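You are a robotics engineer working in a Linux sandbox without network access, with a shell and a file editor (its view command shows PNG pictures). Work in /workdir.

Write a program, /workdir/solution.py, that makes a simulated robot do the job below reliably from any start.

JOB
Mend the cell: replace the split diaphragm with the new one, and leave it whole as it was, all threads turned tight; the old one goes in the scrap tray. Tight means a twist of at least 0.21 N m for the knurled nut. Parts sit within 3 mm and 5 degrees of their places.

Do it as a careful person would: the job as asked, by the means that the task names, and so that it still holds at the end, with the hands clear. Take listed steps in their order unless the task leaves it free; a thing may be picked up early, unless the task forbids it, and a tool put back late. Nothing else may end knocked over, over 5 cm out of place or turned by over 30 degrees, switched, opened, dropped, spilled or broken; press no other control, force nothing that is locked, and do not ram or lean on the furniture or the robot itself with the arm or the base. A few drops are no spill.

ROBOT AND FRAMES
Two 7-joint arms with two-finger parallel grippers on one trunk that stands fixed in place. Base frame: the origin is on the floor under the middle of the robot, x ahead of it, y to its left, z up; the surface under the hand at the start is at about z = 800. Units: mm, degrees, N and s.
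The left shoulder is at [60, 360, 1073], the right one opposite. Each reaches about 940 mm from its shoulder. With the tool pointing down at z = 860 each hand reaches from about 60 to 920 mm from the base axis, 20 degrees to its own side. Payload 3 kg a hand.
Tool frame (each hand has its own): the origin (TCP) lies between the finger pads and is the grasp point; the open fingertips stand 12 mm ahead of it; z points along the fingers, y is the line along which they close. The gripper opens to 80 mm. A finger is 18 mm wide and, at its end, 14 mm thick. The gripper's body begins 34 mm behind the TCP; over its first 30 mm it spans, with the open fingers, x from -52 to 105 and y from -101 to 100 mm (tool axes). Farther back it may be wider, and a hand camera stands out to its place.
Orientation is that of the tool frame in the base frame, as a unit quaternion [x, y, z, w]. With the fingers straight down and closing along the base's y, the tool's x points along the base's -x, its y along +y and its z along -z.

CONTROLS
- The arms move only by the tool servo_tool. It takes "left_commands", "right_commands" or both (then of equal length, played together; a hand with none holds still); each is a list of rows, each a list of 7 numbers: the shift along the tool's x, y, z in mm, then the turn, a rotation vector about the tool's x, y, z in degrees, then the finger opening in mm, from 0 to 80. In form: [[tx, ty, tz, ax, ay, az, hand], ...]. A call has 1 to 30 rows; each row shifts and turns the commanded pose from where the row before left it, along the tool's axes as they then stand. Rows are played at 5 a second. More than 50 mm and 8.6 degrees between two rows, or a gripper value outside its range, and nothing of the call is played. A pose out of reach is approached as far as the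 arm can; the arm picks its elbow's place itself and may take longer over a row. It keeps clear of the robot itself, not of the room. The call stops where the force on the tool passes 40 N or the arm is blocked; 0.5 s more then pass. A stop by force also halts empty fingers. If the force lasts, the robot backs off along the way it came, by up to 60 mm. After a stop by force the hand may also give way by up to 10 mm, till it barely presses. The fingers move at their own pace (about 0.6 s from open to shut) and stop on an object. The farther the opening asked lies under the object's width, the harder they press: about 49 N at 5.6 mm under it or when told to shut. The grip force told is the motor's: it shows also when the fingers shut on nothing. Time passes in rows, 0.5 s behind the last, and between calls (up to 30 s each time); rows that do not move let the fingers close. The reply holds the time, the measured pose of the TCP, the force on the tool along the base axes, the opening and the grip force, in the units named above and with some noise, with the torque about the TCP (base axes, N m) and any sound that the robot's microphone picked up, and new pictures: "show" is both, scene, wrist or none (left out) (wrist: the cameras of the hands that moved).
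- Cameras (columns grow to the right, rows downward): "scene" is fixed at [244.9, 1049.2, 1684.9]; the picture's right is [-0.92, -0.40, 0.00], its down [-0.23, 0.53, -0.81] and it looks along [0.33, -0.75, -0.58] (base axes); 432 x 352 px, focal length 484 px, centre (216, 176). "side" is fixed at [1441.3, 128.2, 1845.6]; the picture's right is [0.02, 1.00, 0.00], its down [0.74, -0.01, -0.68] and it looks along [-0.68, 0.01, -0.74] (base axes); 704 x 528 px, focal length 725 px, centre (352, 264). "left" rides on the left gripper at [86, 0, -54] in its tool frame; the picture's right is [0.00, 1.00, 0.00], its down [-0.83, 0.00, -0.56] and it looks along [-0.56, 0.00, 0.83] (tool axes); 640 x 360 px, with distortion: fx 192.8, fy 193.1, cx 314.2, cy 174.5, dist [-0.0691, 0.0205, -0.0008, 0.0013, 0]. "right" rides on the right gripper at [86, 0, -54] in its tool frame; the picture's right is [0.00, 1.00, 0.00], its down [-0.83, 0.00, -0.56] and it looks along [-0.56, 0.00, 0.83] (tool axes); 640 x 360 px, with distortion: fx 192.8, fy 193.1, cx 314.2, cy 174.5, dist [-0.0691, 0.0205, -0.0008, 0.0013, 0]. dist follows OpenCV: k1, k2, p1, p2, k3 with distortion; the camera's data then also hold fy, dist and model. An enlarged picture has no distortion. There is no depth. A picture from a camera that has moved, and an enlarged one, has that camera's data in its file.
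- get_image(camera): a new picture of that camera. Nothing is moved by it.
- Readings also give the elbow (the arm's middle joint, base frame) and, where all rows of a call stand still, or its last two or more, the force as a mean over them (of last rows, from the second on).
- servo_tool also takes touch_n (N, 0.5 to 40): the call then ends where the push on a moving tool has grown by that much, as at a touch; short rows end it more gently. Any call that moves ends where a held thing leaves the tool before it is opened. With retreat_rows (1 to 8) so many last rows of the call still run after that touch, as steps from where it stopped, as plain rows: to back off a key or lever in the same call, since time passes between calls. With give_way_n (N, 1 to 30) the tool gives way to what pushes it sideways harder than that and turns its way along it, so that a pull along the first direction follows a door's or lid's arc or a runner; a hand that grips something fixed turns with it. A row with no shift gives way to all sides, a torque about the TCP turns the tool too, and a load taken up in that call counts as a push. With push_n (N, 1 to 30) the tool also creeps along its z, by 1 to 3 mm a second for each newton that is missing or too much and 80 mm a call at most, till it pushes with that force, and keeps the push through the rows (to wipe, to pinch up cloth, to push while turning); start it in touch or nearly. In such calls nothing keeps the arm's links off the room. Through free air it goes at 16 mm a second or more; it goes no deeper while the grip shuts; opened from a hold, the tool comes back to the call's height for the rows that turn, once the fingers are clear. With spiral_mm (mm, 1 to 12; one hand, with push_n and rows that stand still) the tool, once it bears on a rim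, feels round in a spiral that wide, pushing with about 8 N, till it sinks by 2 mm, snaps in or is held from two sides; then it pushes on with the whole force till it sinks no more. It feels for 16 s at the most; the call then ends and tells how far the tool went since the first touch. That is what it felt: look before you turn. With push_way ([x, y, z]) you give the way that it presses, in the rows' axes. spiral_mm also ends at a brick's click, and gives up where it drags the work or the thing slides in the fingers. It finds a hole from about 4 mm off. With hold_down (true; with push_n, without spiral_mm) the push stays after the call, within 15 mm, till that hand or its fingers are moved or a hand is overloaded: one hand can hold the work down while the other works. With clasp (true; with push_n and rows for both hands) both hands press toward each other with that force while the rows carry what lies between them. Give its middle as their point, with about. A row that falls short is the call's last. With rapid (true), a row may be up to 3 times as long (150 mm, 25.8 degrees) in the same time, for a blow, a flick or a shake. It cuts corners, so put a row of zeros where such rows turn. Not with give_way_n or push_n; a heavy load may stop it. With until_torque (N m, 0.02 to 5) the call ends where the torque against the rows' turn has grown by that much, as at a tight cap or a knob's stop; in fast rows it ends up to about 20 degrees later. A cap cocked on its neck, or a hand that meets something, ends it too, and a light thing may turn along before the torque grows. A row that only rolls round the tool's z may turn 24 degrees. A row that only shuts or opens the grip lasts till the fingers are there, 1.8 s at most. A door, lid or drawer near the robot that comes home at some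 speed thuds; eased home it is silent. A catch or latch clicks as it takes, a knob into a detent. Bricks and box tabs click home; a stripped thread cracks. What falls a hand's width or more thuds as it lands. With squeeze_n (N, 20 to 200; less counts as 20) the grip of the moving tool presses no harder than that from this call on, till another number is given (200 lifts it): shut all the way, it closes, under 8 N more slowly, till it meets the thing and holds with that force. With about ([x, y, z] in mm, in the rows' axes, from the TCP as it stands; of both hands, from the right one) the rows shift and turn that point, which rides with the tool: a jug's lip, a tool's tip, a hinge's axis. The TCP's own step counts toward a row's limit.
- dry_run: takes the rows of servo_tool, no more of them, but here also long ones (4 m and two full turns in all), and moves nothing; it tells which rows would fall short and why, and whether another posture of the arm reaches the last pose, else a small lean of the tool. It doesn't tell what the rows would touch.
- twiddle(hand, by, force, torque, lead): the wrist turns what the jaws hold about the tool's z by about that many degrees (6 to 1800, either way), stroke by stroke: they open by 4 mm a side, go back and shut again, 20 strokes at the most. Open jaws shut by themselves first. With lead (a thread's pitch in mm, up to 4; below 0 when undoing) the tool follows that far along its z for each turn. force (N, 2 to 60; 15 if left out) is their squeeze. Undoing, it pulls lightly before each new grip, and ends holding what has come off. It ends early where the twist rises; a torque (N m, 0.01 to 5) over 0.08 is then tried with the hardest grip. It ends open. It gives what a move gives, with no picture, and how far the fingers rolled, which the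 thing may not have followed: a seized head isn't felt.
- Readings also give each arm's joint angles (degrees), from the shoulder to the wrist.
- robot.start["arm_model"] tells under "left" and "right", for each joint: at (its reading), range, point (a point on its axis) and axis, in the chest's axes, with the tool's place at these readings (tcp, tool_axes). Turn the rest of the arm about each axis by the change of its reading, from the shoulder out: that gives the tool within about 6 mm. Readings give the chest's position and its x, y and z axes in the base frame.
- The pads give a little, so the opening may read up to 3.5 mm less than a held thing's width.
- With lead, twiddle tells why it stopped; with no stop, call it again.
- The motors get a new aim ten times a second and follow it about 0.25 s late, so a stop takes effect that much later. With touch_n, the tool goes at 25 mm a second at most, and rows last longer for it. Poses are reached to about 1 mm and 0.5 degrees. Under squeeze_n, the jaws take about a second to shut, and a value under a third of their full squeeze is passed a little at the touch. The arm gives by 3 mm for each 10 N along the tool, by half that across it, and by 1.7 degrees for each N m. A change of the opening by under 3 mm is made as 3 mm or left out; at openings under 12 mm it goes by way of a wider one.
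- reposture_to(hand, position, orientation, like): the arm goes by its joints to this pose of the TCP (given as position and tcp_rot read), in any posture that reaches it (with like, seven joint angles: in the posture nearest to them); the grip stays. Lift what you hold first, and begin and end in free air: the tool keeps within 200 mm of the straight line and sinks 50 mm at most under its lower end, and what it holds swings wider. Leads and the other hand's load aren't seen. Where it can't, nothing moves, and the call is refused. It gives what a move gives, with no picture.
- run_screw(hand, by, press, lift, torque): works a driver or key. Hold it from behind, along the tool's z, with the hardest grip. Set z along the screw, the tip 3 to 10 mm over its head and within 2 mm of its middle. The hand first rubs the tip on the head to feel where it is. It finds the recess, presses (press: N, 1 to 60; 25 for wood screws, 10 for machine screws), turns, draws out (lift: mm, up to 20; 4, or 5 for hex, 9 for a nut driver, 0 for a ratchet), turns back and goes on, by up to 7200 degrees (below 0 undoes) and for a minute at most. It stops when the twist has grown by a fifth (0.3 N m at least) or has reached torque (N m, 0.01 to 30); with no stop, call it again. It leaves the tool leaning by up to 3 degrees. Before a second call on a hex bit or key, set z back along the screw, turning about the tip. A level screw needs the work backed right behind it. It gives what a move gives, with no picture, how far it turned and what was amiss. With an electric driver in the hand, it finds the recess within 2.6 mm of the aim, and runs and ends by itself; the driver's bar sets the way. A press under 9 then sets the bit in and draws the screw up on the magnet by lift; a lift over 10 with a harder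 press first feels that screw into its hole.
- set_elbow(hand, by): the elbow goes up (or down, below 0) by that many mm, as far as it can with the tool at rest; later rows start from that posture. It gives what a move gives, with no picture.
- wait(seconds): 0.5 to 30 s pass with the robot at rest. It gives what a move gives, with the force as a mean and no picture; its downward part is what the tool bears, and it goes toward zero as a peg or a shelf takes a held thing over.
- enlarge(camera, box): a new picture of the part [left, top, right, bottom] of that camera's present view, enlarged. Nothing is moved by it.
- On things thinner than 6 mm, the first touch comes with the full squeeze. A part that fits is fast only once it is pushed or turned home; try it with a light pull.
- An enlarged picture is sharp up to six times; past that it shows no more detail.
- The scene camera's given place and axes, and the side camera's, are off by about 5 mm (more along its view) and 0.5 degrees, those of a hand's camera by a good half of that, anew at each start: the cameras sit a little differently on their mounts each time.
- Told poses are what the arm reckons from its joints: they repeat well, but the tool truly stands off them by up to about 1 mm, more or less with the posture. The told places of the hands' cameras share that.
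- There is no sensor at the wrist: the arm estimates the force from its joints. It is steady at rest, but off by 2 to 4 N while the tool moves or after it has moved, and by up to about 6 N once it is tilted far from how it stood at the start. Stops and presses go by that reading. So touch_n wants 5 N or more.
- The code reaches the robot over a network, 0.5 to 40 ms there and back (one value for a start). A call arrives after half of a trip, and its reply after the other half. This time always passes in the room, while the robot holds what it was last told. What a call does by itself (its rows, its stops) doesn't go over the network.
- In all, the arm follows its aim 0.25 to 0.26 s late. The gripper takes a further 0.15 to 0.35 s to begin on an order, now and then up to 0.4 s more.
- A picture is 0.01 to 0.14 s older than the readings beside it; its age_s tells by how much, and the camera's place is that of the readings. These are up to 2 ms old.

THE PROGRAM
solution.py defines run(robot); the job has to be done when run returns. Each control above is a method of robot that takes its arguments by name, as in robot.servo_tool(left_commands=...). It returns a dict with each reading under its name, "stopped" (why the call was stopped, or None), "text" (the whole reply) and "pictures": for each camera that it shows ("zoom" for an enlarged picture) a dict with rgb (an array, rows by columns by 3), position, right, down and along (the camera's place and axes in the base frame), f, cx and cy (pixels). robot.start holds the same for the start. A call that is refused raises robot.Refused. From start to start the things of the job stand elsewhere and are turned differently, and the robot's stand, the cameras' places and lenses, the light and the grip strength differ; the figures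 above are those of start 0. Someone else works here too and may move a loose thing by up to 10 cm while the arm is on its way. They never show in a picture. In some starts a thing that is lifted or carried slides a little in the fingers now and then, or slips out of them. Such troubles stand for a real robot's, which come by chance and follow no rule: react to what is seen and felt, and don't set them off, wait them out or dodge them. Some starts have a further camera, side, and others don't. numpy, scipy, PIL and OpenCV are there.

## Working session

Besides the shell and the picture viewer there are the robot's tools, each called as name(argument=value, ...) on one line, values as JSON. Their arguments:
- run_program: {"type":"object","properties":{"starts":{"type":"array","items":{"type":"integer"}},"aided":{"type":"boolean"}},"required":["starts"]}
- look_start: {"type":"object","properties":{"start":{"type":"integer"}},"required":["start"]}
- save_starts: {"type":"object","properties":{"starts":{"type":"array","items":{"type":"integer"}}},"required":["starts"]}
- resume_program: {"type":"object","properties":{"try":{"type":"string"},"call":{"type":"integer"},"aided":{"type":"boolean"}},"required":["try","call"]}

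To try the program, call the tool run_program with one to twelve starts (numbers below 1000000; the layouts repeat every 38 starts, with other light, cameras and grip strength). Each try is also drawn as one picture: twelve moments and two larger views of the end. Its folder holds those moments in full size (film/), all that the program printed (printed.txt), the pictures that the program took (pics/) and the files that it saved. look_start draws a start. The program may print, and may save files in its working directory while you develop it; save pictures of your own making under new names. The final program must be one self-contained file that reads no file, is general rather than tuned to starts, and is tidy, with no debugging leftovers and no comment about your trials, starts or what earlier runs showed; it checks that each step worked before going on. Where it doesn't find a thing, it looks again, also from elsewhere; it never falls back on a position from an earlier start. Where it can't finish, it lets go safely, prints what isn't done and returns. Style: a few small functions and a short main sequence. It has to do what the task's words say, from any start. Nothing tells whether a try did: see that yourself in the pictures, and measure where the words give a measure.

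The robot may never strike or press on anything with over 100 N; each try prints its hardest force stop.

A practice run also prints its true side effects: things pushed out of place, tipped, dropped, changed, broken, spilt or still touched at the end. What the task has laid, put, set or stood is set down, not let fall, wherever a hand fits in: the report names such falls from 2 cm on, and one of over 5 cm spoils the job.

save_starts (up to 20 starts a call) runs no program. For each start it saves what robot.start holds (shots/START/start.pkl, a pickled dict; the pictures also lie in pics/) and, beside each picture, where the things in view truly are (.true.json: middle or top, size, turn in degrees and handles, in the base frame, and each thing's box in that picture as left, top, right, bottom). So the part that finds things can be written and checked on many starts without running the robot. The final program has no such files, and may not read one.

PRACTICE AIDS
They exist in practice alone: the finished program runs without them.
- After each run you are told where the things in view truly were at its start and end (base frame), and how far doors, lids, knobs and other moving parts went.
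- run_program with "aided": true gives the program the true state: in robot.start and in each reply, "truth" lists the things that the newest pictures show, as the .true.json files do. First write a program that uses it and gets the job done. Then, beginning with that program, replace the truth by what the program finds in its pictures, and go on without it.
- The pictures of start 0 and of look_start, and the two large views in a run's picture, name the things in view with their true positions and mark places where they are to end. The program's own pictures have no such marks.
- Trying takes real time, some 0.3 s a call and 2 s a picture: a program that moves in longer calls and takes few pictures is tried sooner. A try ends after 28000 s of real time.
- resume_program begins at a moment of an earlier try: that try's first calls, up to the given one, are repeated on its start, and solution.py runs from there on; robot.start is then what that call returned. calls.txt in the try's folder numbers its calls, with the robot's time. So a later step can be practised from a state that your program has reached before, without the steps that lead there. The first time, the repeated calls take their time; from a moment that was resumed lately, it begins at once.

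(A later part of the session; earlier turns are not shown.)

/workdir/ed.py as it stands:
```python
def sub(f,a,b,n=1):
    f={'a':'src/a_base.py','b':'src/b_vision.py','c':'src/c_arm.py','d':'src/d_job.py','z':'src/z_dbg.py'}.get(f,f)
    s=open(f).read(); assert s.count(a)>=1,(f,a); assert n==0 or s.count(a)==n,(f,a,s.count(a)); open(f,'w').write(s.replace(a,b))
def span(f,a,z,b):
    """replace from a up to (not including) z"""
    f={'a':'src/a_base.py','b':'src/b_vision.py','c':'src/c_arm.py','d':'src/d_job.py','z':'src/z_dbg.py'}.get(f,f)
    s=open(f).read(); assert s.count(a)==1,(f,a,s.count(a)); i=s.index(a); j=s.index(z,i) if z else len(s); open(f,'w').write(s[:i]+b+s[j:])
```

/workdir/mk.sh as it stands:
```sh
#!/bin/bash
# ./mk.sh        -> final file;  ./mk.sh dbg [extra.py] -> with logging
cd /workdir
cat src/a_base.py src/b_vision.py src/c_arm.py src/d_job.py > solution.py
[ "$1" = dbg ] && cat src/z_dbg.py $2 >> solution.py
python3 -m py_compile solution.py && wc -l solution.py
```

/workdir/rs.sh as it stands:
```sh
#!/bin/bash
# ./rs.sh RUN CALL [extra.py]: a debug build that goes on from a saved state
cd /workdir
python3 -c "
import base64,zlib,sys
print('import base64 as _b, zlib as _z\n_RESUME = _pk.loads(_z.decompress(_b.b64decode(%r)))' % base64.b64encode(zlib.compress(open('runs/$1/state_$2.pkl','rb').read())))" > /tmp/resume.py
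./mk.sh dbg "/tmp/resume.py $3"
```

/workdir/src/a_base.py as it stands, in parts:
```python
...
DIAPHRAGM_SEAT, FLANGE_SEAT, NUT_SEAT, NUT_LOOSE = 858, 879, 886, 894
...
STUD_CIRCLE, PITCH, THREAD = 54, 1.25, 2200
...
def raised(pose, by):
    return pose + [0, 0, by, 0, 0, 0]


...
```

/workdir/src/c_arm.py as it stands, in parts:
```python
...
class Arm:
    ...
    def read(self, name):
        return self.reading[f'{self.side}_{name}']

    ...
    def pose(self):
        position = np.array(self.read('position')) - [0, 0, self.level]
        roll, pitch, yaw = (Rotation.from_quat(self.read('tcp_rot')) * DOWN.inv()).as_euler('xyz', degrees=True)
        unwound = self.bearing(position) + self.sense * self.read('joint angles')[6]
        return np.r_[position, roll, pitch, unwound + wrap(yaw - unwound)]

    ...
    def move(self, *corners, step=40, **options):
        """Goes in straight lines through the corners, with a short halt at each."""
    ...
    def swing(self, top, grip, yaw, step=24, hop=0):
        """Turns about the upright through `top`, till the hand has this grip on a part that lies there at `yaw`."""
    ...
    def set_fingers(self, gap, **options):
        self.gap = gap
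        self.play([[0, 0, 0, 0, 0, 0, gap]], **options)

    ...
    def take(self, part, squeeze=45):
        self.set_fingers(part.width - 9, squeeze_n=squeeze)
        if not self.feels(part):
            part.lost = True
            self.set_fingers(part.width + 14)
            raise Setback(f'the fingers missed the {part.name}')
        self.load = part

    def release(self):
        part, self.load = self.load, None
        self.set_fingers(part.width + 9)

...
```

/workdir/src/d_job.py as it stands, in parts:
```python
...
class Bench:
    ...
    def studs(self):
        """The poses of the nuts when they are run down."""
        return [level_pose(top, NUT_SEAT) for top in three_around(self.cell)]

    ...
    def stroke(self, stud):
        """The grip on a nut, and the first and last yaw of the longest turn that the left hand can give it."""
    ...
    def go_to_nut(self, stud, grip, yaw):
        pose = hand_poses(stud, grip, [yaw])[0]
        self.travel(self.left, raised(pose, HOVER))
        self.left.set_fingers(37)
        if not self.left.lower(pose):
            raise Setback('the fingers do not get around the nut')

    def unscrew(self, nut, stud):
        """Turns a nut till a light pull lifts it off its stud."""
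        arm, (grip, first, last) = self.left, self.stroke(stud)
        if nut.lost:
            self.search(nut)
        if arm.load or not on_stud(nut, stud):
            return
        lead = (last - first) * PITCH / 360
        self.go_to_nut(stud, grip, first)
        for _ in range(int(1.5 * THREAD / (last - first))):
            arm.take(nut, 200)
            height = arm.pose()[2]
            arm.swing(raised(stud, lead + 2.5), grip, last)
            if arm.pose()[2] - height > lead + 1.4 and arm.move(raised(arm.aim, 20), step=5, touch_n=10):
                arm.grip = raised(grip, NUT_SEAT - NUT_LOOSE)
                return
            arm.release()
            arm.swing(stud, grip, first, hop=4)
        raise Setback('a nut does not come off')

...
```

```bash
cd /workdir && cat src/z_dbg.py; cat /tmp/l1.py; cat /tmp/t5.py; ls runs/056_start5707/state_* | head -20; cat sl.sh
```

```text
# ---- development only ----
import pickle as _pk, time as _tm, traceback as _tb
np.set_printoptions(suppress=True, precision=2, linewidth=250)
_LOG = open('log.txt', 'w'); _V = []; _S = {}
def _log(*a):
    print('%6.1f' % _S.get('t', 0), *a, file=_LOG, flush=True)
class _Robot:
    def __init__(s, r): s.r = r; s.start = r.start; s.Refused = r.Refused; s.n = 0
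    def __getattr__(s, name):
        def call(**k):
            s.n += 1
            try: r = getattr(s.r, name)(**k)
            except s.Refused as e:
                _log('REFUSED', name, k, e); raise
            _S['t'] = r.get('time_s', _S.get('t', 0)); _S['n'] = s.n
            if name == 'servo_tool':
                h = 'left' if 'left_commands' in k else 'right'
                ex = [l for l in r['text'].split('\n') if not l.startswith(('left_', 'right_', 'chest', 'time_s', 'left joints', 'right joints'))]
                _log('  #%d' % s.n, h[0], len(k[h + '_commands']), {a: b for a, b in k.items() if 'commands' not in a and b}, 'p', r[h + '_position'], 'F', r[h + '_contact_force'], 'T', r[h + '_ft_torque'], 'o', r[h + '_opening'], r[h + '_gripper_force'], 'j', np.round(r[h + '_joint angles']).astype(int).tolist(), (r['stopped'] or '')[:90], [e[:200] for e in ex if e[:40] != (r['stopped'] or '')[:40]] or '')
            elif name in ('set_elbow', 'reposture_to', 'wait'):
                h = k.get('hand', 'left'); _log('  #%d' % s.n, name, h[0], 'p', r[h + '_position'], 'F', r[h + '_contact_force'], 'T', r[h + '_ft_torque'], 'j', np.round(r[h + '_joint angles']).astype(int).tolist())
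            else: _S['truth'] = r.get('truth')
            return r
        return call
_look, _sight, _fit, _run, _plan, _cal = Arm.look, sight, fit, run, plan, calibrate
def _look2(s, near=None, radius=0):
    v = _look(s, near, radius); v.n = _S['n']
    _V.append(dict(n=_S['n'], side=s.side, pic={k: x for k, x in v.picture.items() if k != 'rgb'}, jpg=cv2.imencode('.png', np.asarray(v.picture['rgb']))[1], mount=s.mount.copy(), grey=s.grey, near=near, truth=_S.get('truth'), hand=s.pose(), load=s.load and s.load.name, sights=[]))
    if near is None and _S.get('bench') and any(p.lost for p in _S['bench'].parts): _log('TRUTH', [(t['name'][:9], t['centre'], t['tilt']) for t in _S.get('truth') or [] if 'centre' in t and any(p.lost and p.name.split()[-1] in t['name'] for p in _S['bench'].parts)])
    return v
Arm.look = _look2
def fit(*a, **k):
    r = _fit(*a, **k); _S.setdefault('fits', []).append(r); return r
_refine, _likely = refine, likely_places
def refine(*a):
    r = _refine(*a); _S.setdefault('refined', []).append(r); return r
def likely_places(view, part, *a):
    r = _likely(view, part, *a); _log('LIKELY #%d' % view.n, part.name, [p[:3] for p in r]); return r
def sight(views, part, guesses, *a, **k):
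    _S['refined'] = []; r = _sight(views, part, guesses, *a, **k); near = guesses[0]
    R = sorted(_S['refined'], key=lambda f: -f[1].sum() / np.sqrt(len(f[1]))); best = R[0]
    rival = next((f for f in R if abs(attitude(f[0]).as_matrix()[:, 2] @ attitude(best[0]).as_matrix()[:, 2] - 1) > 0.1), None)
    tr = [(t['name'][:9], t['centre'], t['tilt']) for t in _S.get('truth') or [] if 'centre' in t and np.hypot(*(np.array(t['centre'][:2]) - near[:2])) < 35 and part.name.split()[-1] in t['name']]
    _log('SIGHT #%d' % views[-1].n, part.name, len(views), 'near', near[:3], '->', 'OK' if r is not None else 'NONE', 'mid', middle_of(part, best[0]), 'tilt', tilt_of(best[0]).round(), 'yaw %.0f q%.0f%% e%.0f' % (best[0][5], 100 * best[1].mean(), best[1].sum() / np.sqrt(len(best[1]))),
         'rival %.0f %.1f' % (tilt_of(rival[0])[0], rival[1].sum() / np.sqrt(len(rival[1]))) if rival else '', tr)
    _V[-1]['sights'].append((part.name, [v.n for v in views], guesses if len(guesses) < 9 else guesses[:1], a, k, r, (best[0], best[1].mean())))
    return r
_feel = Bench.feel
def _feel2(s, arm, top, **k):
    r = _feel(s, arm, top, **k); _log('FELT', top[:3], '%.2f' % r, s.new.pose); return r
Bench.feel = _feel2
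def calibrate(*a):
    r = _cal(*a); _log('CAL', r, 'q %.2f' % _S['fits'][-1][1]); return r
_RESUME = None
def _state(bench, index):
    return dict(index=index, n=_S['n'], start={**bench.left.robot.start, 'truth': None, 'pictures': {h: {**p, 'rgb': cv2.imencode('.png', np.full(p['rgb'].shape, getattr(bench, h).grey, np.uint8))[1]} for h, p in bench.left.robot.start['pictures'].items() if h in ('left', 'right')}},
        bench={k: getattr(bench, k) for k in ('cell', 'tray', 'leaflet', 'clutter', 'snags')}, parts=[(p.pose, p.lost) for p in bench.parts],
        arms=[dict(level=a.level, mount=a.mount, grey=a.grey, aim=a.aim, gap=a.gap, grip=a.grip, reading={k: v for k, v in a.reading.items() if k not in ('pictures', 'truth')}, load=bench.parts.index(a.load) if a.load else None) for a in bench.arms])
def plan(bench):
    _S['bench'] = bench
    if _RESUME:
        vars(bench).update(_RESUME['bench'])
        for p, (p.pose, p.lost) in zip(bench.parts, _RESUME['parts']): pass
        for a, d in zip(bench.arms, _RESUME['arms']):
            vars(a).update(d); a.load = None if d['load'] is None else bench.parts[d['load']]
    for index, (name, step) in enumerate(_plan(bench)):
        if _RESUME and index <= _RESUME['index']: continue
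        _log('=====', name, 'call', _S.get('n'))
        def logged(step=step):
            try: return step()
            except Setback as e:
                _log('SETBACK', e); raise
        yield name, logged
        if 'tray' in name: _log('tray', bench.tray, 'leaflet', bench.leaflet, 'new', bench.new.pose, 'level', bench.left.level)
        _pk.dump(_state(bench, index), open('state_%d.pkl' % _S['n'], 'wb'))
def run(robot):
    robot = _Robot(robot)
    if _RESUME:
        robot.start, robot.n = _RESUME['start'], _RESUME['n']; _S['n'] = robot.n
        for p in robot.start['pictures'].values(): p['rgb'] = cv2.imdecode(p['rgb'], 1)
    try: _run(robot)
    except Exception: print(_tb.format_exc()); _log(_tb.format_exc())
    finally: _pk.dump(_V, open('views.pkl', 'wb'))

_plan2 = plan
def plan(bench):
    for k, (name, step) in enumerate(_plan2(bench)):
        if k == 0:
            for a in bench.arms:
                a.reading = a.robot.r.start; a.aim = a.pose()
            p = bench.nuts[0]; p.lost = True; p.pose = level_pose(bench.left.aim, TABLE + p.height, p.pose[5])
        yield name, step
        return
import re,sys,numpy as np
num=lambda s:[float(x) for x in re.findall(r'-?\d+\.?\d*',s)]
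for run in sys.argv[1:]:
    log=open(f'/workdir/runs/{run}/log.txt').read()
    for k,part in enumerate(log.split('===== undo a nut')[1:]):
        L=part.split('=====')[0].split('\n')
        if not any("l 6 {'touch_n': 10}" in l and 'force on the tool changed' in l for l in L): continue
        g=lambda l,t:num(re.search(r' %s (\[.*?\])'%t,l).group(1)); o=lambda l:re.search(r' o (\S+) (\S+)',l).groups()
        print(run,'nut',k)
        out=[]
        for i,l in enumerate(L):
            if 'SETBACK' in l: out.append('|'+l[15:35]+'|')
            if "'squeeze_n': 200" in l:
                n=L[i+1]; out.append('%s>%s up%.1f Fz%.0f T%.2f%s'%(o(l)[0],o(n)[0],g(n,'p')[2]-g(l,'p')[2],g(n,'F')[2],g(n,'T')[2],' STOP' if 'force on the tool changed' in L[i+2] else ''))
        print('   grip',o(n)[1],'; '.join(out))
runs/056_start5707/state_169.pkl
runs/056_start5707/state_17.pkl
runs/056_start5707/state_177.pkl
runs/056_start5707/state_213.pkl
runs/056_start5707/state_220.pkl
runs/056_start5707/state_256.pkl
runs/056_start5707/state_263.pkl
runs/056_start5707/state_278.pkl
runs/056_start5707/state_297.pkl
runs/056_start5707/state_319.pkl
runs/056_start5707/state_336.pkl
runs/056_start5707/state_37.pkl
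runs/056_start5707/state_392.pkl
runs/056_start5707/state_449.pkl
runs/056_start5707/state_506.pkl
runs/056_start5707/state_544.pkl
runs/056_start5707/state_580.pkl
runs/056_start5707/state_613.pkl
#!/bin/bash
# ./sl.sh RUN FROM TO [width]: lines of the log
sed -n "$2,$3p" /workdir/runs/$1/log.txt | sed -e "s/stopped in row \([0-9]*\) ([a-z]* hand): /STOP r\1 /" -e "s/the force on the tool changed by as much as was asked.*/touch/" -e "s/'//g" -e "s/, /,/g" -e "s/  */ /g" -e "s/ T \[[^]]*\]//" -e "s/.stops so far.*//" | cut -c1-${4:-170}
```

```bash
cd /workdir && ./sl.sh 056_start5707 66 135 | cut -c1-230
```

```text
 143.8 #68 l 12 {rapid: True} p [836.2,299.7,893.8] F [0.7,-1.2,-7.8] o 26.3 33.1 j [13,56,-15,59,14,66,85] 
 145.7 #69 l 1 {} p [836.2,299.7,893.9] F [0.8,-1.6,-1.6] o 36.4 0.0 j [13,56,-15,59,14,66,85] 
 149.1 #70 l 14 {} p [836.3,299.5,892.9] F [1.6,-0.6,-0.5] o 36.4 0.1 j [-11,59,28,58,-25,68,-176] 
 150.2 #71 l 1 {squeeze_n: 200} p [836.4,299.3,892.9] F [1.8,-1.0,-0.7] o 27.0 36.7 j [-11,59,27,58,-25,68,-176] 
 153.1 #72 l 12 {rapid: True} p [836.3,299.7,896.4] F [2.3,-1.1,-2.7] o 27.0 36.4 j [13,56,-15,59,14,67,85] 
 154.8 #73 l 6 {touch_n: 10} p [836.6,299.6,916.2] F [-0.4,-1.4,-2.6] o 18.4 0.1 j [13,55,-15,58,13,68,85] STOP r6 the held thing left the tool; the commanded pose is now
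 154.8 SETBACK the nut slipped out of the fingers
 156.3 #74 l 1 {} p [836.7,299.5,916.2] F [-0.5,-1.4,-2.6] o 79.6 0.0 j [13,55,-15,58,13,68,85] 
 157.1 #75 r 1 {} p [376.2,-502.8,1127.0] F [-0.2,-2.4,-0.2] o 79.9 0.1 j [-6,-40,-15,146,-10,73,-15] 
 161.4 #76 l 19 {rapid: True} p [736.2,299.8,1100.6] F [2.7,-1.0,-2.2] o 79.6 0.1 j [9,23,-5,83,2,74,4] 
 161.4 TRUTH []
 161.4 LIKELY #77 nut [array([849.93,298.99,865. ]),array([888.93,298.99,810. ]),array([786.93,201.49,810. ])]
 165.1 #78 l 12 {rapid: True} p [842.4,299.7,994.8] F [-0.7,-1.5,-1.3] o 79.6 0.1 j [8,54,-9,46,7,80,42] 
 167.7 #80 l 10 {rapid: True} p [842.2,299.4,994.8] F [0.4,-2.5,-1.8] o 79.6 0.1 j [3,54,4,46,-3,80,-44] 
 167.7 SIGHT #81 nut 2 near [849.93 298.99 871. ] -> OK mid [836.29 299.35 883.72] tilt [ 2. 21.] yaw 86 q82% e13 rival 37 5.5 []
 180.3 #82 l 14 {rapid: True} p [835.7,299.5,928.2] F [1.2,0.1,-0.6] o 79.6 0.0 j [-8,55,23,58,-20,70,-179] 
 182.2 #83 l 1 {} p [835.7,299.4,928.3] F [1.1,0.1,-0.3] o 36.7 0.2 j [-8,55,23,58,-20,70,-179] 
 183.9 #84 l 6 {touch_n: 8} p [835.4,299.3,905.5] F [-0.4,0.0,-1.3] o 36.7 0.0 j [-8,56,23,59,-20,68,-178] 
 185.0 #85 l 3 {touch_n: 8} p [836.5,299.3,896.9] F [1.0,-0.2,-1.4] o 36.7 0.0 j [-8,57,22,59,-20,67,-178] 
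 186.0 #86 l 2 {touch_n: 8} p [835.8,300.5,893.1] F [1.6,-0.7,0.5] o 36.7 0.0 j [-8,57,22,59,-20,67,-178] 
 186.9 #87 l 1 {squeeze_n: 200} p [835.6,299.4,893.2] F [1.9,-2.8,-0.1] o 27.4 35.2 j [-8,57,22,59,-20,67,-178] 
 189.8 #88 l 12 {} p [836.0,300.9,896.6] F [4.3,-0.8,-3.3] o 26.6 32.0 j [16,57,-21,59,19,67,82] 
 191.0 #89 l 6 {touch_n: 10} p [836.1,300.1,896.1] F [2.5,-0.6,-3.0] o 26.3 38.7 j [16,57,-21,59,19,67,82] STOP r3 touch
 192.1 #90 l 1 {} p [836.0,300.2,897.3] F [0.2,0.3,-1.4] o 36.4 0.1 j [16,57,-21,58,19,68,82] 
 195.5 #91 l 14 {} p [835.7,300.1,892.9] F [0.6,-0.4,0.7] o 36.4 0.1 j [-9,58,23,59,-21,67,-178] 
 196.6 #92 l 1 {squeeze_n: 200} p [835.7,299.7,893.0] F [0.7,-1.5,0.2] o 27.4 37.0 j [-9,58,23,59,-21,67,-178] 
 199.5 #93 l 12 {rapid: True} p [836.0,299.9,896.7] F [1.1,-0.4,-2.8] o 26.3 33.5 j [16,57,-21,58,19,67,83] 
 200.7 #94 l 6 {touch_n: 10} p [836.0,299.9,896.7] F [2.4,-1.3,-0.4] o 26.3 32.8 j [16,57,-20,58,19,67,82] STOP r3 touch
 201.8 #95 l 1 {} p [836.1,300.0,897.1] F [1.9,-0.8,1.2] o 36.4 0.1 j [16,57,-20,58,19,67,82] 
 205.2 #96 l 14 {} p [835.9,299.5,893.6] F [1.3,-0.9,-0.8] o 36.4 0.0 j [-9,58,24,59,-21,67,-178] 
 206.3 #97 l 1 {squeeze_n: 200} p [835.9,299.4,893.6] F [1.5,-2.4,-1.7] o 27.0 36.5 j [-9,58,24,59,-21,67,-178] 
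 209.2 #98 l 12 {rapid: True} p [836.1,300.6,896.9] F [-0.5,-0.9,-1.8] o 26.3 33.3 j [16,57,-21,59,19,67,83] 
 210.4 #99 l 6 {touch_n: 10} p [836.0,300.4,896.7] F [0.8,-1.9,-0.8] o 26.3 33.1 j [16,57,-21,59,19,67,82] STOP r3 touch
 211.5 #100 l 1 {} p [836.0,300.4,897.7] F [1.0,0.0,-2.0] o 36.4 0.1 j [16,57,-21,59,19,67,82] 
 214.8 #101 l 14 {} p [835.9,299.7,893.3] F [2.0,-0.3,-0.4] o 36.4 0.0 j [-9,58,23,59,-21,67,-178] 
 216.0 #102 l 1 {squeeze_n: 200} p [835.9,299.4,893.4] F [2.0,-0.5,-0.2] o 27.4 36.2 j [-9,58,23,59,-21,67,-178] 
 218.9 #103 l 12 {rapid: True} p [836.3,300.5,897.1] F [0.7,0.3,-2.2] o 26.3 32.8 j [16,57,-21,59,19,67,82] 
 220.0 #104 l 6 {touch_n: 10} p [836.3,300.3,896.9] F [0.6,-1.5,-1.9] o 26.3 41.8 j [16,57,-21,58,19,67,82] STOP r3 touch
 221.2 #105 l 1 {} p [836.2,300.2,897.0] F [0.9,-0.9,-0.6] o 36.4 0.1 j [16,57,-21,59,19,67,82] 
 224.5 #106 l 14 {} p [835.8,299.4,893.7] F [1.6,-1.7,-1.9] o 36.4 0.0 j [-9,58,23,59,-21,67,-178] 
 225.6 #107 l 1 {squeeze_n: 200} p [835.7,299.3,893.8] F [1.5,-1.9,-1.9] o 27.0 36.3 j [-9,58,23,59,-21,67,-178] 
 228.6 #108 l 12 {rapid: True} p [836.1,300.5,896.9] F [1.7,-0.6,-1.1] o 26.3 33.2 j [16,57,-21,59,19,67,82] 
 229.7 #109 l 6 {touch_n: 10} p [836.1,300.6,896.9] F [1.7,-1.1,-0.6] o 26.3 33.1 j [16,57,-21,58,19,67,82] STOP r3 touch
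 230.8 #110 l 1 {} p [836.1,300.5,897.0] F [2.1,-0.3,0.1] o 36.4 0.0 j [16,57,-21,59,19,67,82] 
 234.1 #111 l 14 {} p [836.6,300.5,894.0] F [-0.3,-0.7,-1.1] o 36.4 0.1 j [-9,58,23,58,-21,67,-178] 
 235.3 #112 l 1 {squeeze_n: 200} p [836.3,299.5,894.1] F [0.7,-1.9,-1.2] o 27.0 36.5 j [-9,58,23,58,-21,67,-178] 
 238.2 #113 l 12 {rapid: True} p [836.1,300.0,897.2] F [-0.5,-1.8,-3.9] o 26.3 33.4 j [16,57,-21,58,18,67,83] 
 239.3 #114 l 6 {touch_n: 10} p [836.1,300.1,897.0] F [1.1,-1.0,-1.9] o 26.3 41.0 j [16,57,-20,58,18,68,83] STOP r3 touch
 240.2 #115 l 1 {} p [836.4,299.9,897.6] F [0.6,-0.6,0.4] o 36.4 0.1 j [16,57,-20,58,18,68,83] 
 243.6 #116 l 14 {} p [836.0,299.8,894.2] F [1.5,-2.0,-0.7] o 36.4 0.0 j [-9,58,24,58,-22,68,-178] 
 244.7 #117 l 1 {squeeze_n: 200} p [836.0,299.4,893.8] F [1.5,-1.9,-0.9] o 27.0 36.6 j [-9,58,24,58,-22,68,-178] 
 247.7 #118 l 12 {rapid: True} p [836.2,300.2,896.1] F [0.8,1.2,-1.8] o 26.3 32.9 j [16,57,-21,59,19,67,83] 
 248.8 #119 l 1 {} p [836.0,299.1,896.3] F [1.0,-0.4,-0.9] o 36.4 0.0 j [16,57,-21,59,19,67,83] 
 252.1 #120 l 14 {} p [836.0,299.5,892.8] F [-0.6,0.1,0.5] o 36.4 0.1 j [-9,58,23,59,-21,67,-178] 
 253.2 #121 l 1 {squeeze_n: 200} p [836.1,299.5,892.7] F [-0.7,0.3,0.5] o 27.4 36.9 j [-9,58,23,59,-21,67,-178] 
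 256.2 #122 l 12 {rapid: True} p [836.1,300.4,896.1] F [2.0,-0.2,-2.4] o 26.3 32.8 j [15,57,-18,59,16,67,83] 
 257.4 #123 l 6 {touch_n: 10} p [836.0,299.9,896.1] F [0.2,-1.6,-2.0] o 26.3 41.1 j [15,57,-18,58,17,67,83] STOP r3 touch
 258.5 #124 l 1 {} p [836.0,299.8,896.5] F [0.2,-1.4,-0.6] o 36.4 0.1 j [15,57,-18,58,17,67,83] 
 261.8 #125 l 14 {} p [836.2,299.2,892.8] F [2.1,-0.9,0.2] o 36.4 0.1 j [-10,58,25,58,-23,68,-178] 
 262.9 #126 l 1 {squeeze_n: 200} p [836.2,299.3,892.9] F [1.5,-1.0,0.3] o 27.4 37.5 j [-10,58,25,58,-23,68,-177] 
 265.9 #127 l 12 {rapid: True} p [836.0,300.2,896.5] F [0.4,-1.4,-2.6] o 26.3 33.4 j [14,56,-17,59,15,67,84] 
 267.0 #128 l 6 {touch_n: 10} p [836.0,300.2,896.4] F [0.1,-2.4,-3.2] o 26.3 32.7 j [14,56,-17,59,15,67,84] STOP r3 touch
 268.0 #129 l 1 {} p [836.1,300.2,896.5] F [0.6,-1.2,-1.8] o 36.4 0.0 j [14,56,-17,59,15,67,84] 
 271.4 #130 l 14 {} p [835.5,299.5,893.0] F [1.0,-1.5,0.4] o 36.4 0.0 j [-10,58,26,59,-24,67,-176] 
 272.5 #131 l 1 {squeeze_n: 200} p [835.5,299.4,893.0] F [0.8,-1.7,0.2] o 27.4 36.9 j [-10,58,26,59,-24,67,-177] 
 275.4 #132 l 12 {rapid: True} p [836.3,300.6,896.6] F [-0.2,0.0,-2.3] o 26.3 32.9 j [14,56,-16,59,14,67,84] 
 276.6 #133 l 6 {touch_n: 10} p [836.2,300.3,896.5] F [1.2,1.0,-1.5] o 26.3 41.0 j [14,56,-16,58,14,67,84] STOP r3 touch
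 277.7 #134 l 1 {} p [836.3,300.1,896.8] F [1.5,0.5,-0.6] o 36.4 0.1 j [14,56,-16,58,14,67,84] 
 281.1 #135 l 14 {} p [836.4,299.7,892.8] F [1.2,-1.4,-0.7] o 36.4 0.1 j [-10,59,26,58,-24,68,-177] 
 282.2 #136 l 1 {squeeze_n: 200} p [836.4,299.2,892.9] F [1.4,-2.1,-0.9] o 27.4 36.9 j [-10,59,26,58,-24,68,-177] 
```

```bash
cd /workdir && cat > /tmp/l2.py <<'EOF'

_plan2 = plan
def _true(bench, stud, tag):
    r = bench.left.robot.get_image(camera='left')
    T = [t for t in r.get('truth') or [] if 'nut' in t['name'] and 'centre' in t and np.hypot(*(np.array(t['centre'][:2]) - stud[:2])) < 20]
    print(tag, [{k: v for k, v in t.items() if k in ('centre', 'tilt', 'yaw', 'turn')} for t in T], 'T', bench.left.read('ft_torque'), 'F', bench.left.read('contact_force'), 'o', bench.left.read('opening'), 'z %.1f' % bench.left.pose()[2], 'yaw %.0f' % bench.left.pose()[5])
def plan(bench):
    for k, (name, step) in enumerate(_plan2(bench)):
        for a in bench.arms:
            a.reading = a.robot.r.start; a.aim = a.pose()
        def exp():
            arm, nut, stud = bench.left, bench.nuts[0], bench.studs()[0]
            grip, first, last = bench.stroke(stud)
            arm.set_fingers(60)
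            print([t for t in bench.left.robot.get_image(camera='left')['truth'] if 'nut' in t['name']])
            _true(bench, stud, 'start')
            bench.go_to_nut(stud, grip, first)
            _true(bench, stud, 'around')
            arm.take(nut, 200)
            _true(bench, stud, 'taken')
            ok = arm.move(raised(arm.aim, 20), step=5, touch_n=10)
            _true(bench, stud, 'pulled %s' % ok)
            if ok: return
            arm.release()
            bench.go_to_nut(stud, grip, first)
            arm.take(nut, 200)
            for yaw in np.arange(first + 10, first + 130, 10):
                arm.swing(stud, grip, yaw)
                _true(bench, stud, 'turn')
            arm.release()
        yield name, exp
        return
EOF
./rs.sh 056_start5707 37 /tmp/l2.py
```

```text
1468 solution.py
```

resume_program(try="056_start5707", call=73, aided=true)

```text
start 5707: the program ran to its end; ended at 197 s after 48 calls; force stops 0; side effects: none; picture: runs/058_start5707/film.png
truly, at the start (base frame, mm): new diaphragm middle [864.0, 149.0, 805.0], turned 16.0 degrees; clamp flange middle [796.0, 294.0, 869.0], turned -83.0 degrees; knurled nut middle [836.0, 299.0, 876.0], turned -83.0 degrees; knurled nut middle [761.0, 243.0, 876.0], turned -83.0 degrees; knurled nut middle [750.0, 336.0, 876.0], turned -83.0 degrees; split diaphragm middle [783.0, 293.0, 852.0], turned -83.0 degrees; scrap tray top [692.0, 34.0, 803.0], turned -20.0 degrees; scrap tray middle [692.0, 34.0, 815.0], turned -20.0 degrees
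truly, at the end (base frame, mm): new diaphragm middle [864.0, 149.0, 805.0], turned 16.0 degrees; clamp flange middle [796.0, 294.0, 869.0], turned -83.0 degrees; knurled nut middle [836.0, 299.0, 884.0], turned -29.0 degrees; knurled nut middle [761.0, 243.0, 876.0], turned -83.0 degrees; knurled nut middle [750.0, 336.0, 876.0], turned -83.0 degrees; split diaphragm middle [783.0, 293.0, 852.0], turned -83.0 degrees; scrap tray top [692.0, 34.0, 803.0], turned -20.0 degrees
.0], 'size': [28.0, 27.0, 20.0], 'yaw': -30.0, 'tilt': 0, 'foot_top_z': [874.0, 894.0]}, {'name': 'knurled nut', 'centre': [761.0, 243.0, 876.0], 'size': [28.0, 27.0, 20.0], 'yaw': -83.0, 'tilt': 0, 'foot_top_z': [866.0, 886.0]}, {'name': 'knurled nut', 'centre': [750.0, 336.0, 876.0], 'size': [28.0, 27.0, 20.0], 'yaw': -83.0, 'tilt': 0, 'foot_top_z': [866.0, 886.0]}]
start [{'centre': [836.0, 299.0, 884.0], 'yaw': -30.0, 'tilt': 0}] T [0.13, -0.01, 0.06] F [-0.5, -1.4, -2.6] o 60.1 z 916.3 yaw 86
around [{'centre': [836.0, 299.0, 884.0], 'yaw': -30.0, 'tilt': 0}] T [-0.02, 0.09, 0.08] F [-0.2, 0.0, -0.7] o 37.1 z 893.0 yaw -190
taken [{'centre': [836.0, 299.0, 884.0], 'yaw': -30.0, 'tilt': 0}] T [0.02, 0.13, 0.11] F [0.1, 0.0, -0.9] o 27.4 z 893.1 yaw -190
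pulled False [{'centre': [836.0, 299.0, 884.0], 'yaw': -30.0, 'tilt': 0}] T [0.17, 0.27, 0.0] F [0.7, -0.1, 0.5] o 27.4 z 893.1 yaw -190
turn [{'centre': [836.0, 299.0, 884.0], 'yaw': -29.0, 'tilt': 0}] T [0.08, 0.25, 0.12] F [1.6, -3.9, 0.6] o 27.0 z 893.5 yaw -180
turn [{'centre': [836.0, 299.0, 884.0], 'yaw': -29.0, 'tilt': 0}] T [0.2, 0.32, -0.13] F [0.6, -1.7, -1.1] o 26.3 z 893.5 yaw -171
turn [{'centre': [836.0, 299.0, 884.0], 'yaw': -29.0, 'tilt': 0}] T [0.17, 0.31, -0.25] F [1.0, -2.0, -1.5] o 27.0 z 893.5 yaw -161
turn [{'centre': [836.0, 299.0, 884.0], 'yaw': -29.0, 'tilt': 0}] T [0.04, 0.18, 0.01] F [2.0, -3.0, -0.8] o 27.4 z 893.5 yaw -151
turn [{'centre': [836.0, 299.0, 884.0], 'yaw': -29.0, 'tilt': 0}] T [0.02, 0.06, 0.19] F [0.0, -1.2, -0.5] o 26.3 z 893.5 yaw -140
turn [{'centre': [836.0, 299.0, 884.0], 'yaw': -29.0, 'tilt': 0}] T [0.11, 0.18, -0.4] F [2.3, -2.3, -2.1] o 26.6 z 893.5 yaw -131
turn [{'centre': [836.0, 299.0, 884.0], 'yaw': -29.0, 'tilt': 0}] T [0.13, 0.08, -0.41] F [1.3, -2.7, -0.2] o 27.4 z 893.5 yaw -121
turn [{'centre': [836.0, 299.0, 884.0], 'yaw': -29.0, 'tilt': 0}] T [0.1, 0.13, -0.09] F [1.7, -0.7, -1.3] o 27.0 z 893.5 yaw -110
turn [{'centre': [836.0, 299.0, 884.0], 'yaw': -29.0, 'tilt': 0}] T [0.12, 0.11, -0.15] F [1.0, 0.7, -1.0] o 26.3 z 893.5 yaw -101
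turn [{'centre': [836.0, 299.0, 884.0], 'yaw': -29.0, 'tilt': 0}] T [0.01, 0.21, -0.39] F [1.2, -0.4, -1.4] o 27.0 z 893.5 yaw -91
turn [{'centre': [836.0, 299.0, 884.0], 'yaw': -29.0, 'tilt': 0}] T [0.09, 0.05, -0.01] F [-0.1, -1.7, -2.2] o 27.4 z 893.5 yaw -81
turn [{'centre': [836.0, 299.0, 884.0], 'yaw': -29.0, 'tilt': 0}] T [-0.05, 0.16, 0.09] F [-1.0, -0.9, -1.3] o 26.6 z 893.3 yaw -70
The cell is mended.
```

```bash
cd /workdir && python3 - <<'EOF'
s=open('/tmp/l2.py').read()
a=s.index("            print([t for t in bench"); b=s.index("        yield name, exp")
s=s[:a]+'''            _true(bench, stud, 'start')
            bench.go_to_nut(stud, grip, first + 100)
            arm.take(nut, 25)
            _true(bench, stud, 'taken')
            for yaw in np.arange(first + 90, first - 1, -15):
                arm.swing(stud, grip, yaw)
                _true(bench, stud, 'in')
            arm.release()
            arm.take(nut, 200)
            for yaw in np.arange(first + 20, last, 20):
                arm.swing(raised(stud, 3 * (yaw - first) / 276), grip, yaw)
                _true(bench, stud, 'out')
            ok = arm.move(raised(arm.aim, 20), step=5, touch_n=10)
            _true(bench, stud, 'pulled %s' % ok)
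'''+s[b:]
open('/tmp/l3.py','w').write(s)
EOF
./rs.sh 056_start5707 37 /tmp/l3.py
```

```text
1466 solution.py
```

resume_program(try="056_start5707", call=73, aided=true)

```text
start 5707: the program ran to its end; ended at 208 s after 62 calls; force stops 0; side effects: none; picture: runs/059_start5707/film.png
truly, at the start (base frame, mm): new diaphragm middle [864.0, 149.0, 805.0], turned 16.0 degrees; clamp flange middle [796.0, 294.0, 869.0], turned -83.0 degrees; knurled nut middle [836.0, 299.0, 876.0], turned -83.0 degrees; knurled nut middle [761.0, 243.0, 876.0], turned -83.0 degrees; knurled nut middle [750.0, 336.0, 876.0], turned -83.0 degrees; split diaphragm middle [783.0, 293.0, 852.0], turned -83.0 degrees; scrap tray top [692.0, 34.0, 803.0], turned -20.0 degrees; scrap tray middle [692.0, 34.0, 815.0], turned -20.0 degrees
truly, at the end (base frame, mm): new diaphragm middle [864.0, 149.0, 805.0], turned 16.0 degrees; clamp flange middle [796.0, 294.0, 869.0], turned -83.0 degrees; knurled nut middle [500.0, -1.0, 810.0], turned 25.0 degrees; knurled nut middle [761.0, 243.0, 876.0], turned -83.0 degrees; knurled nut middle [750.0, 336.0, 876.0], turned -83.0 degrees; split diaphragm middle [783.0, 293.0, 852.0], turned -83.0 degrees; scrap tray top [692.0, 34.0, 803.0], turned -20.0 degrees
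92.6 yaw -115
in [{'centre': [836.0, 299.0, 883.0], 'yaw': -70.0, 'tilt': 0}] T [-0.03, 0.21, 0.09] F [1.4, -2.1, -0.1] o 27.4 z 892.5 yaw -131
in [{'centre': [836.0, 299.0, 883.0], 'yaw': -85.0, 'tilt': 0}] T [-0.17, 0.03, 0.18] F [-0.4, -1.6, -0.3] o 27.4 z 892.5 yaw -146
in [{'centre': [836.0, 299.0, 883.0], 'yaw': -100.0, 'tilt': 0}] T [0.12, -0.07, 0.11] F [-0.4, -2.6, -0.1] o 27.4 z 892.4 yaw -161
in [{'centre': [836.0, 299.0, 883.0], 'yaw': -115.0, 'tilt': 0}] T [0.03, 0.18, -0.03] F [0.4, -3.6, -1.5] o 27.4 z 892.3 yaw -176
in [{'centre': [836.0, 299.0, 883.0], 'yaw': -130.0, 'tilt': 0}] T [-0.02, 0.3, 0.16] F [1.8, -2.6, -0.6] o 27.4 z 892.3 yaw -191
out [{'centre': [836.0, 299.0, 883.0], 'yaw': -110.0, 'tilt': 0}] T [0.19, 0.2, 0.1] F [0.6, -5.0, -1.6] o 27.0 z 893.3 yaw -171
out [{'centre': [836.0, 299.0, 883.0], 'yaw': -90.0, 'tilt': 0}] T [0.0, 0.29, 0.07] F [1.2, -4.0, -2.1] o 27.0 z 893.4 yaw -150
out [{'centre': [836.0, 299.0, 883.0], 'yaw': -70.0, 'tilt': 0}] T [-0.1, 0.23, -0.02] F [0.4, -3.9, -1.3] o 27.0 z 893.5 yaw -130
out [{'centre': [836.0, 299.0, 884.0], 'yaw': -50.0, 'tilt': 0}] T [0.09, 0.07, -0.04] F [0.6, -1.6, -1.6] o 27.0 z 893.5 yaw -110
out [{'centre': [836.0, 299.0, 884.0], 'yaw': -30.0, 'tilt': 0}] T [0.19, 0.09, -0.04] F [1.6, -1.1, -2.2] o 27.0 z 893.5 yaw -90
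out [{'centre': [836.0, 299.0, 884.0], 'yaw': -10.0, 'tilt': 0}] T [0.14, 0.22, -0.01] F [2.2, -2.2, -2.9] o 27.0 z 894.6 yaw -70
out [{'centre': [836.0, 299.0, 884.0], 'yaw': 10.0, 'tilt': 0}] T [0.14, 0.21, 0.21] F [0.3, -1.6, -3.3] o 27.0 z 894.9 yaw -51
out [{'centre': [836.0, 299.0, 885.0], 'yaw': 30.0, 'tilt': 0}] T [0.31, 0.09, 0.04] F [0.0, -2.7, -3.9] o 27.0 z 895.0 yaw -30
out [{'centre': [836.0, 299.0, 885.0], 'yaw': 50.0, 'tilt': 0}] T [0.05, -0.08, 0.07] F [-1.0, 0.1, -3.1] o 27.0 z 895.3 yaw -10
out [{'centre': [836.0, 299.0, 886.0], 'yaw': 70.0, 'tilt': 0}] T [0.17, -0.08, 0.15] F [-0.5, -0.3, -3.1] o 27.0 z 896.2 yaw 9
out [{'centre': [836.0, 299.0, 885.0], 'yaw': 93.0, 'tilt': 2}] T [0.15, 0.12, 0.06] F [0.7, -0.6, -2.4] o 27.0 z 895.7 yaw 30
out [{'centre': [836.0, 300.0, 886.0], 'yaw': 113.0, 'tilt': 2}] T [0.18, 0.29, 0.12] F [1.6, -1.2, -2.6] o 27.0 z 895.9 yaw 49
out [{'centre': [836.0, 299.0, 886.0], 'yaw': 134.0, 'tilt': 2}] T [0.14, 0.27, 0.03] F [1.7, -1.3, -2.5] o 27.0 z 896.1 yaw 70
pulled True [{'centre': [836.0, 299.0, 906.0], 'yaw': 133.0, 'tilt': 2}] T [0.0, 0.11, -0.03] F [0.0, -0.6, -3.9] o 27.0 z 916.2 yaw 69
The cell is mended.
```

```bash
cd /workdir && python3 /tmp/t5.py $(for d in runs/*/log.txt; do basename $(dirname $d); done | awk -F_ '$1>=20 && $1<=56') 2>&1 | cut -c1-700 | head -60
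```

```text
035_start31 nut 0
   grip 35.6 27.1>25.7 up0.8 Fz-5 T-0.05; 26.7>26.7 up0.8 Fz-3 T0.04; 27.1>27.1 up1.1 Fz-4 T0.01; 26.1>26.1 up1.2 Fz-3 T0.11; 27.1>27.1 up1.3 Fz-4 T0.10; 27.1>27.1 up1.0 Fz-4 T0.02; 26.1>26.1 up1.1 Fz-3 T-0.03; 27.1>27.1 up3.8 Fz0 T0.04; |the nut slipped out |; 27.4>27.1 up3.0 Fz1 T-0.28 STOP; 27.1>27.1 up3.0 Fz0 T-0.39 STOP; 27.1>26.4 up3.1 Fz-2 T0.02
036_start12 nut 0
   grip 32.5 27.0>25.8 up1.4 Fz-4 T0.03; 26.7>26.7 up1.0 Fz-5 T0.01; 27.3>27.3 up1.0 Fz-3 T0.10; 26.4>26.4 up1.2 Fz-6 T0.07; 27.0>27.0 up1.0 Fz-4 T-0.02; 27.3>27.3 up0.8 Fz-4 T0.10; 26.4>26.4 up0.7 Fz-5 T0.10; 27.0>27.0 up3.2 Fz-1 T-0.03; |the nut slipped out |; 27.3>26.4 up3.3 Fz-1 T-0.26 STOP; 27.3>27.3 up2.8 Fz-1 T0.00
036_start24 nut 2
   grip 31.2 26.3>25.9 up0.9 Fz-3 T-0.08; 26.6>26.6 up0.9 Fz-4 T-0.07; 27.2>27.2 up1.1 Fz-6 T-0.20; 26.3>26.3 up1.1 Fz-6 T-0.20; 27.0>26.8 up1.0 Fz-5 T-0.28; 27.4>27.4 up0.9 Fz-5 T-0.26; 26.5>26.3 up0.8 Fz-4 T-0.17; 27.2>27.2 up4.4 Fz0 T-0.30; |the nut slipped out |; 27.4>27.0 up4.1 Fz2 T-0.24 STOP; 27.4>26.8 up2.9 Fz1 T-0.74 STOP; 27.2>26.3 up3.7 Fz-0 T-0.44 STOP; 27.2>26.3 up3.0 Fz-1 T-0.57 STOP; 27.2>26.3 up2.8 Fz-1 T-0.44 STOP; 27.2>26.3 up2.8 Fz-0 T-0.52 STOP; 27.2>27.2 up3.6 Fz0 T-0.23; |the nut slipped out |; 27.4>27.0 up3.0 Fz-3 T-0.63 STOP; 27.4>26.3 up3.2 Fz1 T-0.55 STOP; |the nut slipped out |; 27.2>26.3 up3.1 Fz0 T-0.42 STOP; 27.2>26.3 up3.1 Fz0 T-0.36 STOP; 27.4>26.3 up3.3 Fz1 T
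036_start31 nut 0
   grip 40.0 27.1>25.7 up0.6 Fz-4 T0.02; 26.7>26.7 up1.2 Fz-5 T0.02; 27.1>26.7 up1.2 Fz-4 T0.01; 26.1>26.1 up0.7 Fz-4 T0.02; 27.1>27.1 up1.3 Fz-6 T-0.01; 27.1>27.1 up1.0 Fz-6 T0.05; 26.1>26.1 up0.9 Fz-6 T-0.02; 27.1>27.1 up2.9 Fz0 T0.01; |the nut slipped out |; 27.1>27.1 up3.3 Fz1 T-0.39 STOP; 27.1>26.7 up3.5 Fz-1 T-0.16 STOP; 27.4>27.1 up2.7 Fz1 T-0.01
039_start1916 nut 1
   grip 36.7 25.7>25.7 up1.6 Fz-2 T0.00; 26.5>26.5 up1.6 Fz-4 T0.09; 27.3>27.3 up2.0 Fz-3 T-0.02; 26.1>26.1 up1.5 Fz-2 T-0.03; 26.9>26.9 up1.7 Fz-2 T0.06; 27.3>27.3 up1.6 Fz-3 T-0.07; 26.1>26.1 up1.7 Fz-3 T-0.03; 26.9>26.9 up3.2 Fz-0 T0.01; |the nut slipped out |; 27.3>26.5 up3.0 Fz-0 T-0.26 STOP; 27.3>26.1 up3.2 Fz-0 T-0.17 STOP; 27.3>27.3 up3.4 Fz1 T-0.04
039_start1922 nut 0
   grip 37.1 26.6>25.9 up1.0 Fz-6 T-0.02; 26.6>26.6 up1.1 Fz-9 T0.08; 27.2>27.2 up1.1 Fz-6 T0.00; 26.2>26.2 up1.0 Fz-6 T-0.04; 26.9>26.9 up1.2 Fz-6 T-0.07; 27.2>27.2 up1.0 Fz-6 T0.06; 26.2>26.2 up0.9 Fz-6 T-0.04; 27.2>26.9 up3.2 Fz-1 T-0.01; |the nut slipped out |; 27.2>26.6 up3.2 Fz-1 T-0.56 STOP; 27.2>26.9 up3.5 Fz-1 T-0.04
047_start2311 nut 1
   grip 35.6 26.9>26.9 up1.3 Fz-4 T0.17; 26.0>25.8 up1.4 Fz-3 T0.29; 27.0>27.0 up1.0 Fz-3 T0.06; 27.2>27.2 up1.0 Fz-2 T0.19; 26.4>26.2 up1.1 Fz-6 T0.05; 27.0>27.0 up1.1 Fz-3 T0.17; 27.2>27.2 up1.2 Fz-3 T0.22; 26.4>26.4 up3.4 Fz1 T0.13; |the nut slipped out |; 27.0>26.5 up3.4 Fz2 T0.19 STOP; 27.0>26.5 up3.4 Fz1 T0.14 STOP; 27.0>26.5 up3.7 Fz-1 T0.26 STOP; 27.0>26.5 up3.3 Fz1 T0.13 STOP; 27.0>27.0 up3.2 Fz2 T0.11
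047_start2315 nut 1
   grip 33.3 25.9>25.9 up1.0 Fz-6 T0.18; 26.8>26.8 up1.2 Fz-8 T-0.09; 27.2>27.1 up1.1 Fz-6 T0.03; 26.2>26.2 up1.3 Fz-4 T-0.01; 27.0>27.0 up1.0 Fz-6 T-0.04; 27.2>27.2 up1.1 Fz-6 T-0.04; 26.3>26.3 up0.9 Fz-7 T-0.06; 27.0>27.0 up3.7 Fz-1 T-0.03; |the nut slipped out |; 27.4>26.9 up3.7 Fz-1 T-0.38 STOP; 27.4>27.4 up2.7 Fz-1 T0.01
054_start4562 nut 1
   grip 37.0 26.0>25.8 up1.0 Fz-6 T0.19; 26.6>26.6 up1.1 Fz-5 T0.12; 26.9>26.9 up1.0 Fz-4 T0.20; 26.3>26.0 up0.9 Fz-4 T0.24; 26.9>26.9 up0.8 Fz-6 T0.04; 27.2>27.2 up1.1 Fz-4 T0.10; 26.3>26.3 up0.8 Fz-6 T0.08; 27.2>26.9 up3.7 Fz0 T0.11; |the nut slipped out |; 27.2>26.9 up3.1 Fz0 T-0.23 STOP; 27.4>26.9 up3.7 Fz0 T-0.42 STOP; 27.4>27.4 up2.5 Fz1 T0.12
056_start5707 nut 0
   grip 33.5 25.9>25.9 up1.2 Fz-5 T0.10; 27.0>27.0 up1.1 Fz-6 T0.00; 27.0>27.0 up1.4 Fz-5 T0.05; 26.3>26.3 up0.9 Fz-6 T0.01; 27.0>27.0 up1.0 Fz-8 T0.12; 27.4>27.4 up1.0 Fz-8 T0.15; 26.3>26.3 up1.2 Fz-8 T0.16; 27.0>27.0 up3.5 Fz-3 T0.04; |the nut slipped out |; 27.4>26.6 up3.4 Fz-3 T-0.23 STOP; 27.4>26.3 up3.7 Fz-3 T0.04 STOP; 27.0>26.3 up3.3 Fz-2 T0.00 STOP; 27.4>26.3 up3.7 Fz-2 T0.21 STOP; 27.0>26.3 up3.1 Fz-1 T0.03 STOP; 27.0>26.3 up3.1 Fz-4 T0.00 STOP; 27.0>26.3 up2.3 Fz-2 T-0.15; 27.4>26.3 up3.4 Fz-2 T0.01 STOP; 27.4>26.3 up3.6 Fz-3 T-0.06 STOP; 27.4>26.3 up3.6 Fz-2 T0.03 STOP; 27.4>26.3 up3.6 Fz-2 T-0.04 STOP; |a nut does not come |; 27.4>26.3 up3.1 Fz-3 T-0.05 STOP; 27.4>26.3 up3.2 Fz-
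```

```bash
cd /workdir && cat > /tmp/e.py <<'EOF'
from ed import *
sub('d', '''        lead = (last - first) * PITCH / 360
        self.go_to_nut(stud, grip, first)
''', '''        if nut.pose[2] > NUT_LOOSE - 2:   # one that has only just caught on its thread jams unless first turned in
            self.go_to_nut(stud, grip, last)
            arm.take(nut, 25)
            arm.swing(stud, grip, first)
            arm.release()
        lead = (last - first) * PITCH / 360
        self.go_to_nut(stud, grip, first)
''')
EOF
PYTHONPATH=. python3 /tmp/e.py && ./rs.sh 056_start5707 37 /tmp/l1.py
```

```text
1451 solution.py
```

resume_program(try="056_start5707", call=73)

```text
start 5707: the program ran to its end; ended at 227 s after 35 calls; force stops 0; side effects: none; picture: runs/060_start5707/film.png
truly, at the start (base frame, mm): new diaphragm middle [864.0, 149.0, 805.0], turned 16.0 degrees; clamp flange middle [796.0, 294.0, 869.0], turned -83.0 degrees; knurled nut middle [836.0, 299.0, 876.0], turned -83.0 degrees; knurled nut middle [761.0, 243.0, 876.0], turned -83.0 degrees; knurled nut middle [750.0, 336.0, 876.0], turned -83.0 degrees; split diaphragm middle [783.0, 293.0, 852.0], turned -83.0 degrees; scrap tray top [692.0, 34.0, 803.0], turned -20.0 degrees; scrap tray middle [692.0, 34.0, 815.0], turned -20.0 degrees
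truly, at the end (base frame, mm): new diaphragm middle [864.0, 149.0, 805.0], turned 16.0 degrees; clamp flange middle [796.0, 294.0, 869.0], turned -83.0 degrees; knurled nut middle [499.0, -1.0, 810.0], turned -148.0 degrees; knurled nut middle [761.0, 243.0, 876.0], turned -83.0 degrees; knurled nut middle [750.0, 336.0, 876.0], turned -83.0 degrees; split diaphragm middle [783.0, 293.0, 852.0], turned -83.0 degrees; scrap tray top [692.0, 34.0, 803.0], turned -20.0 degrees
The cell is mended.
```

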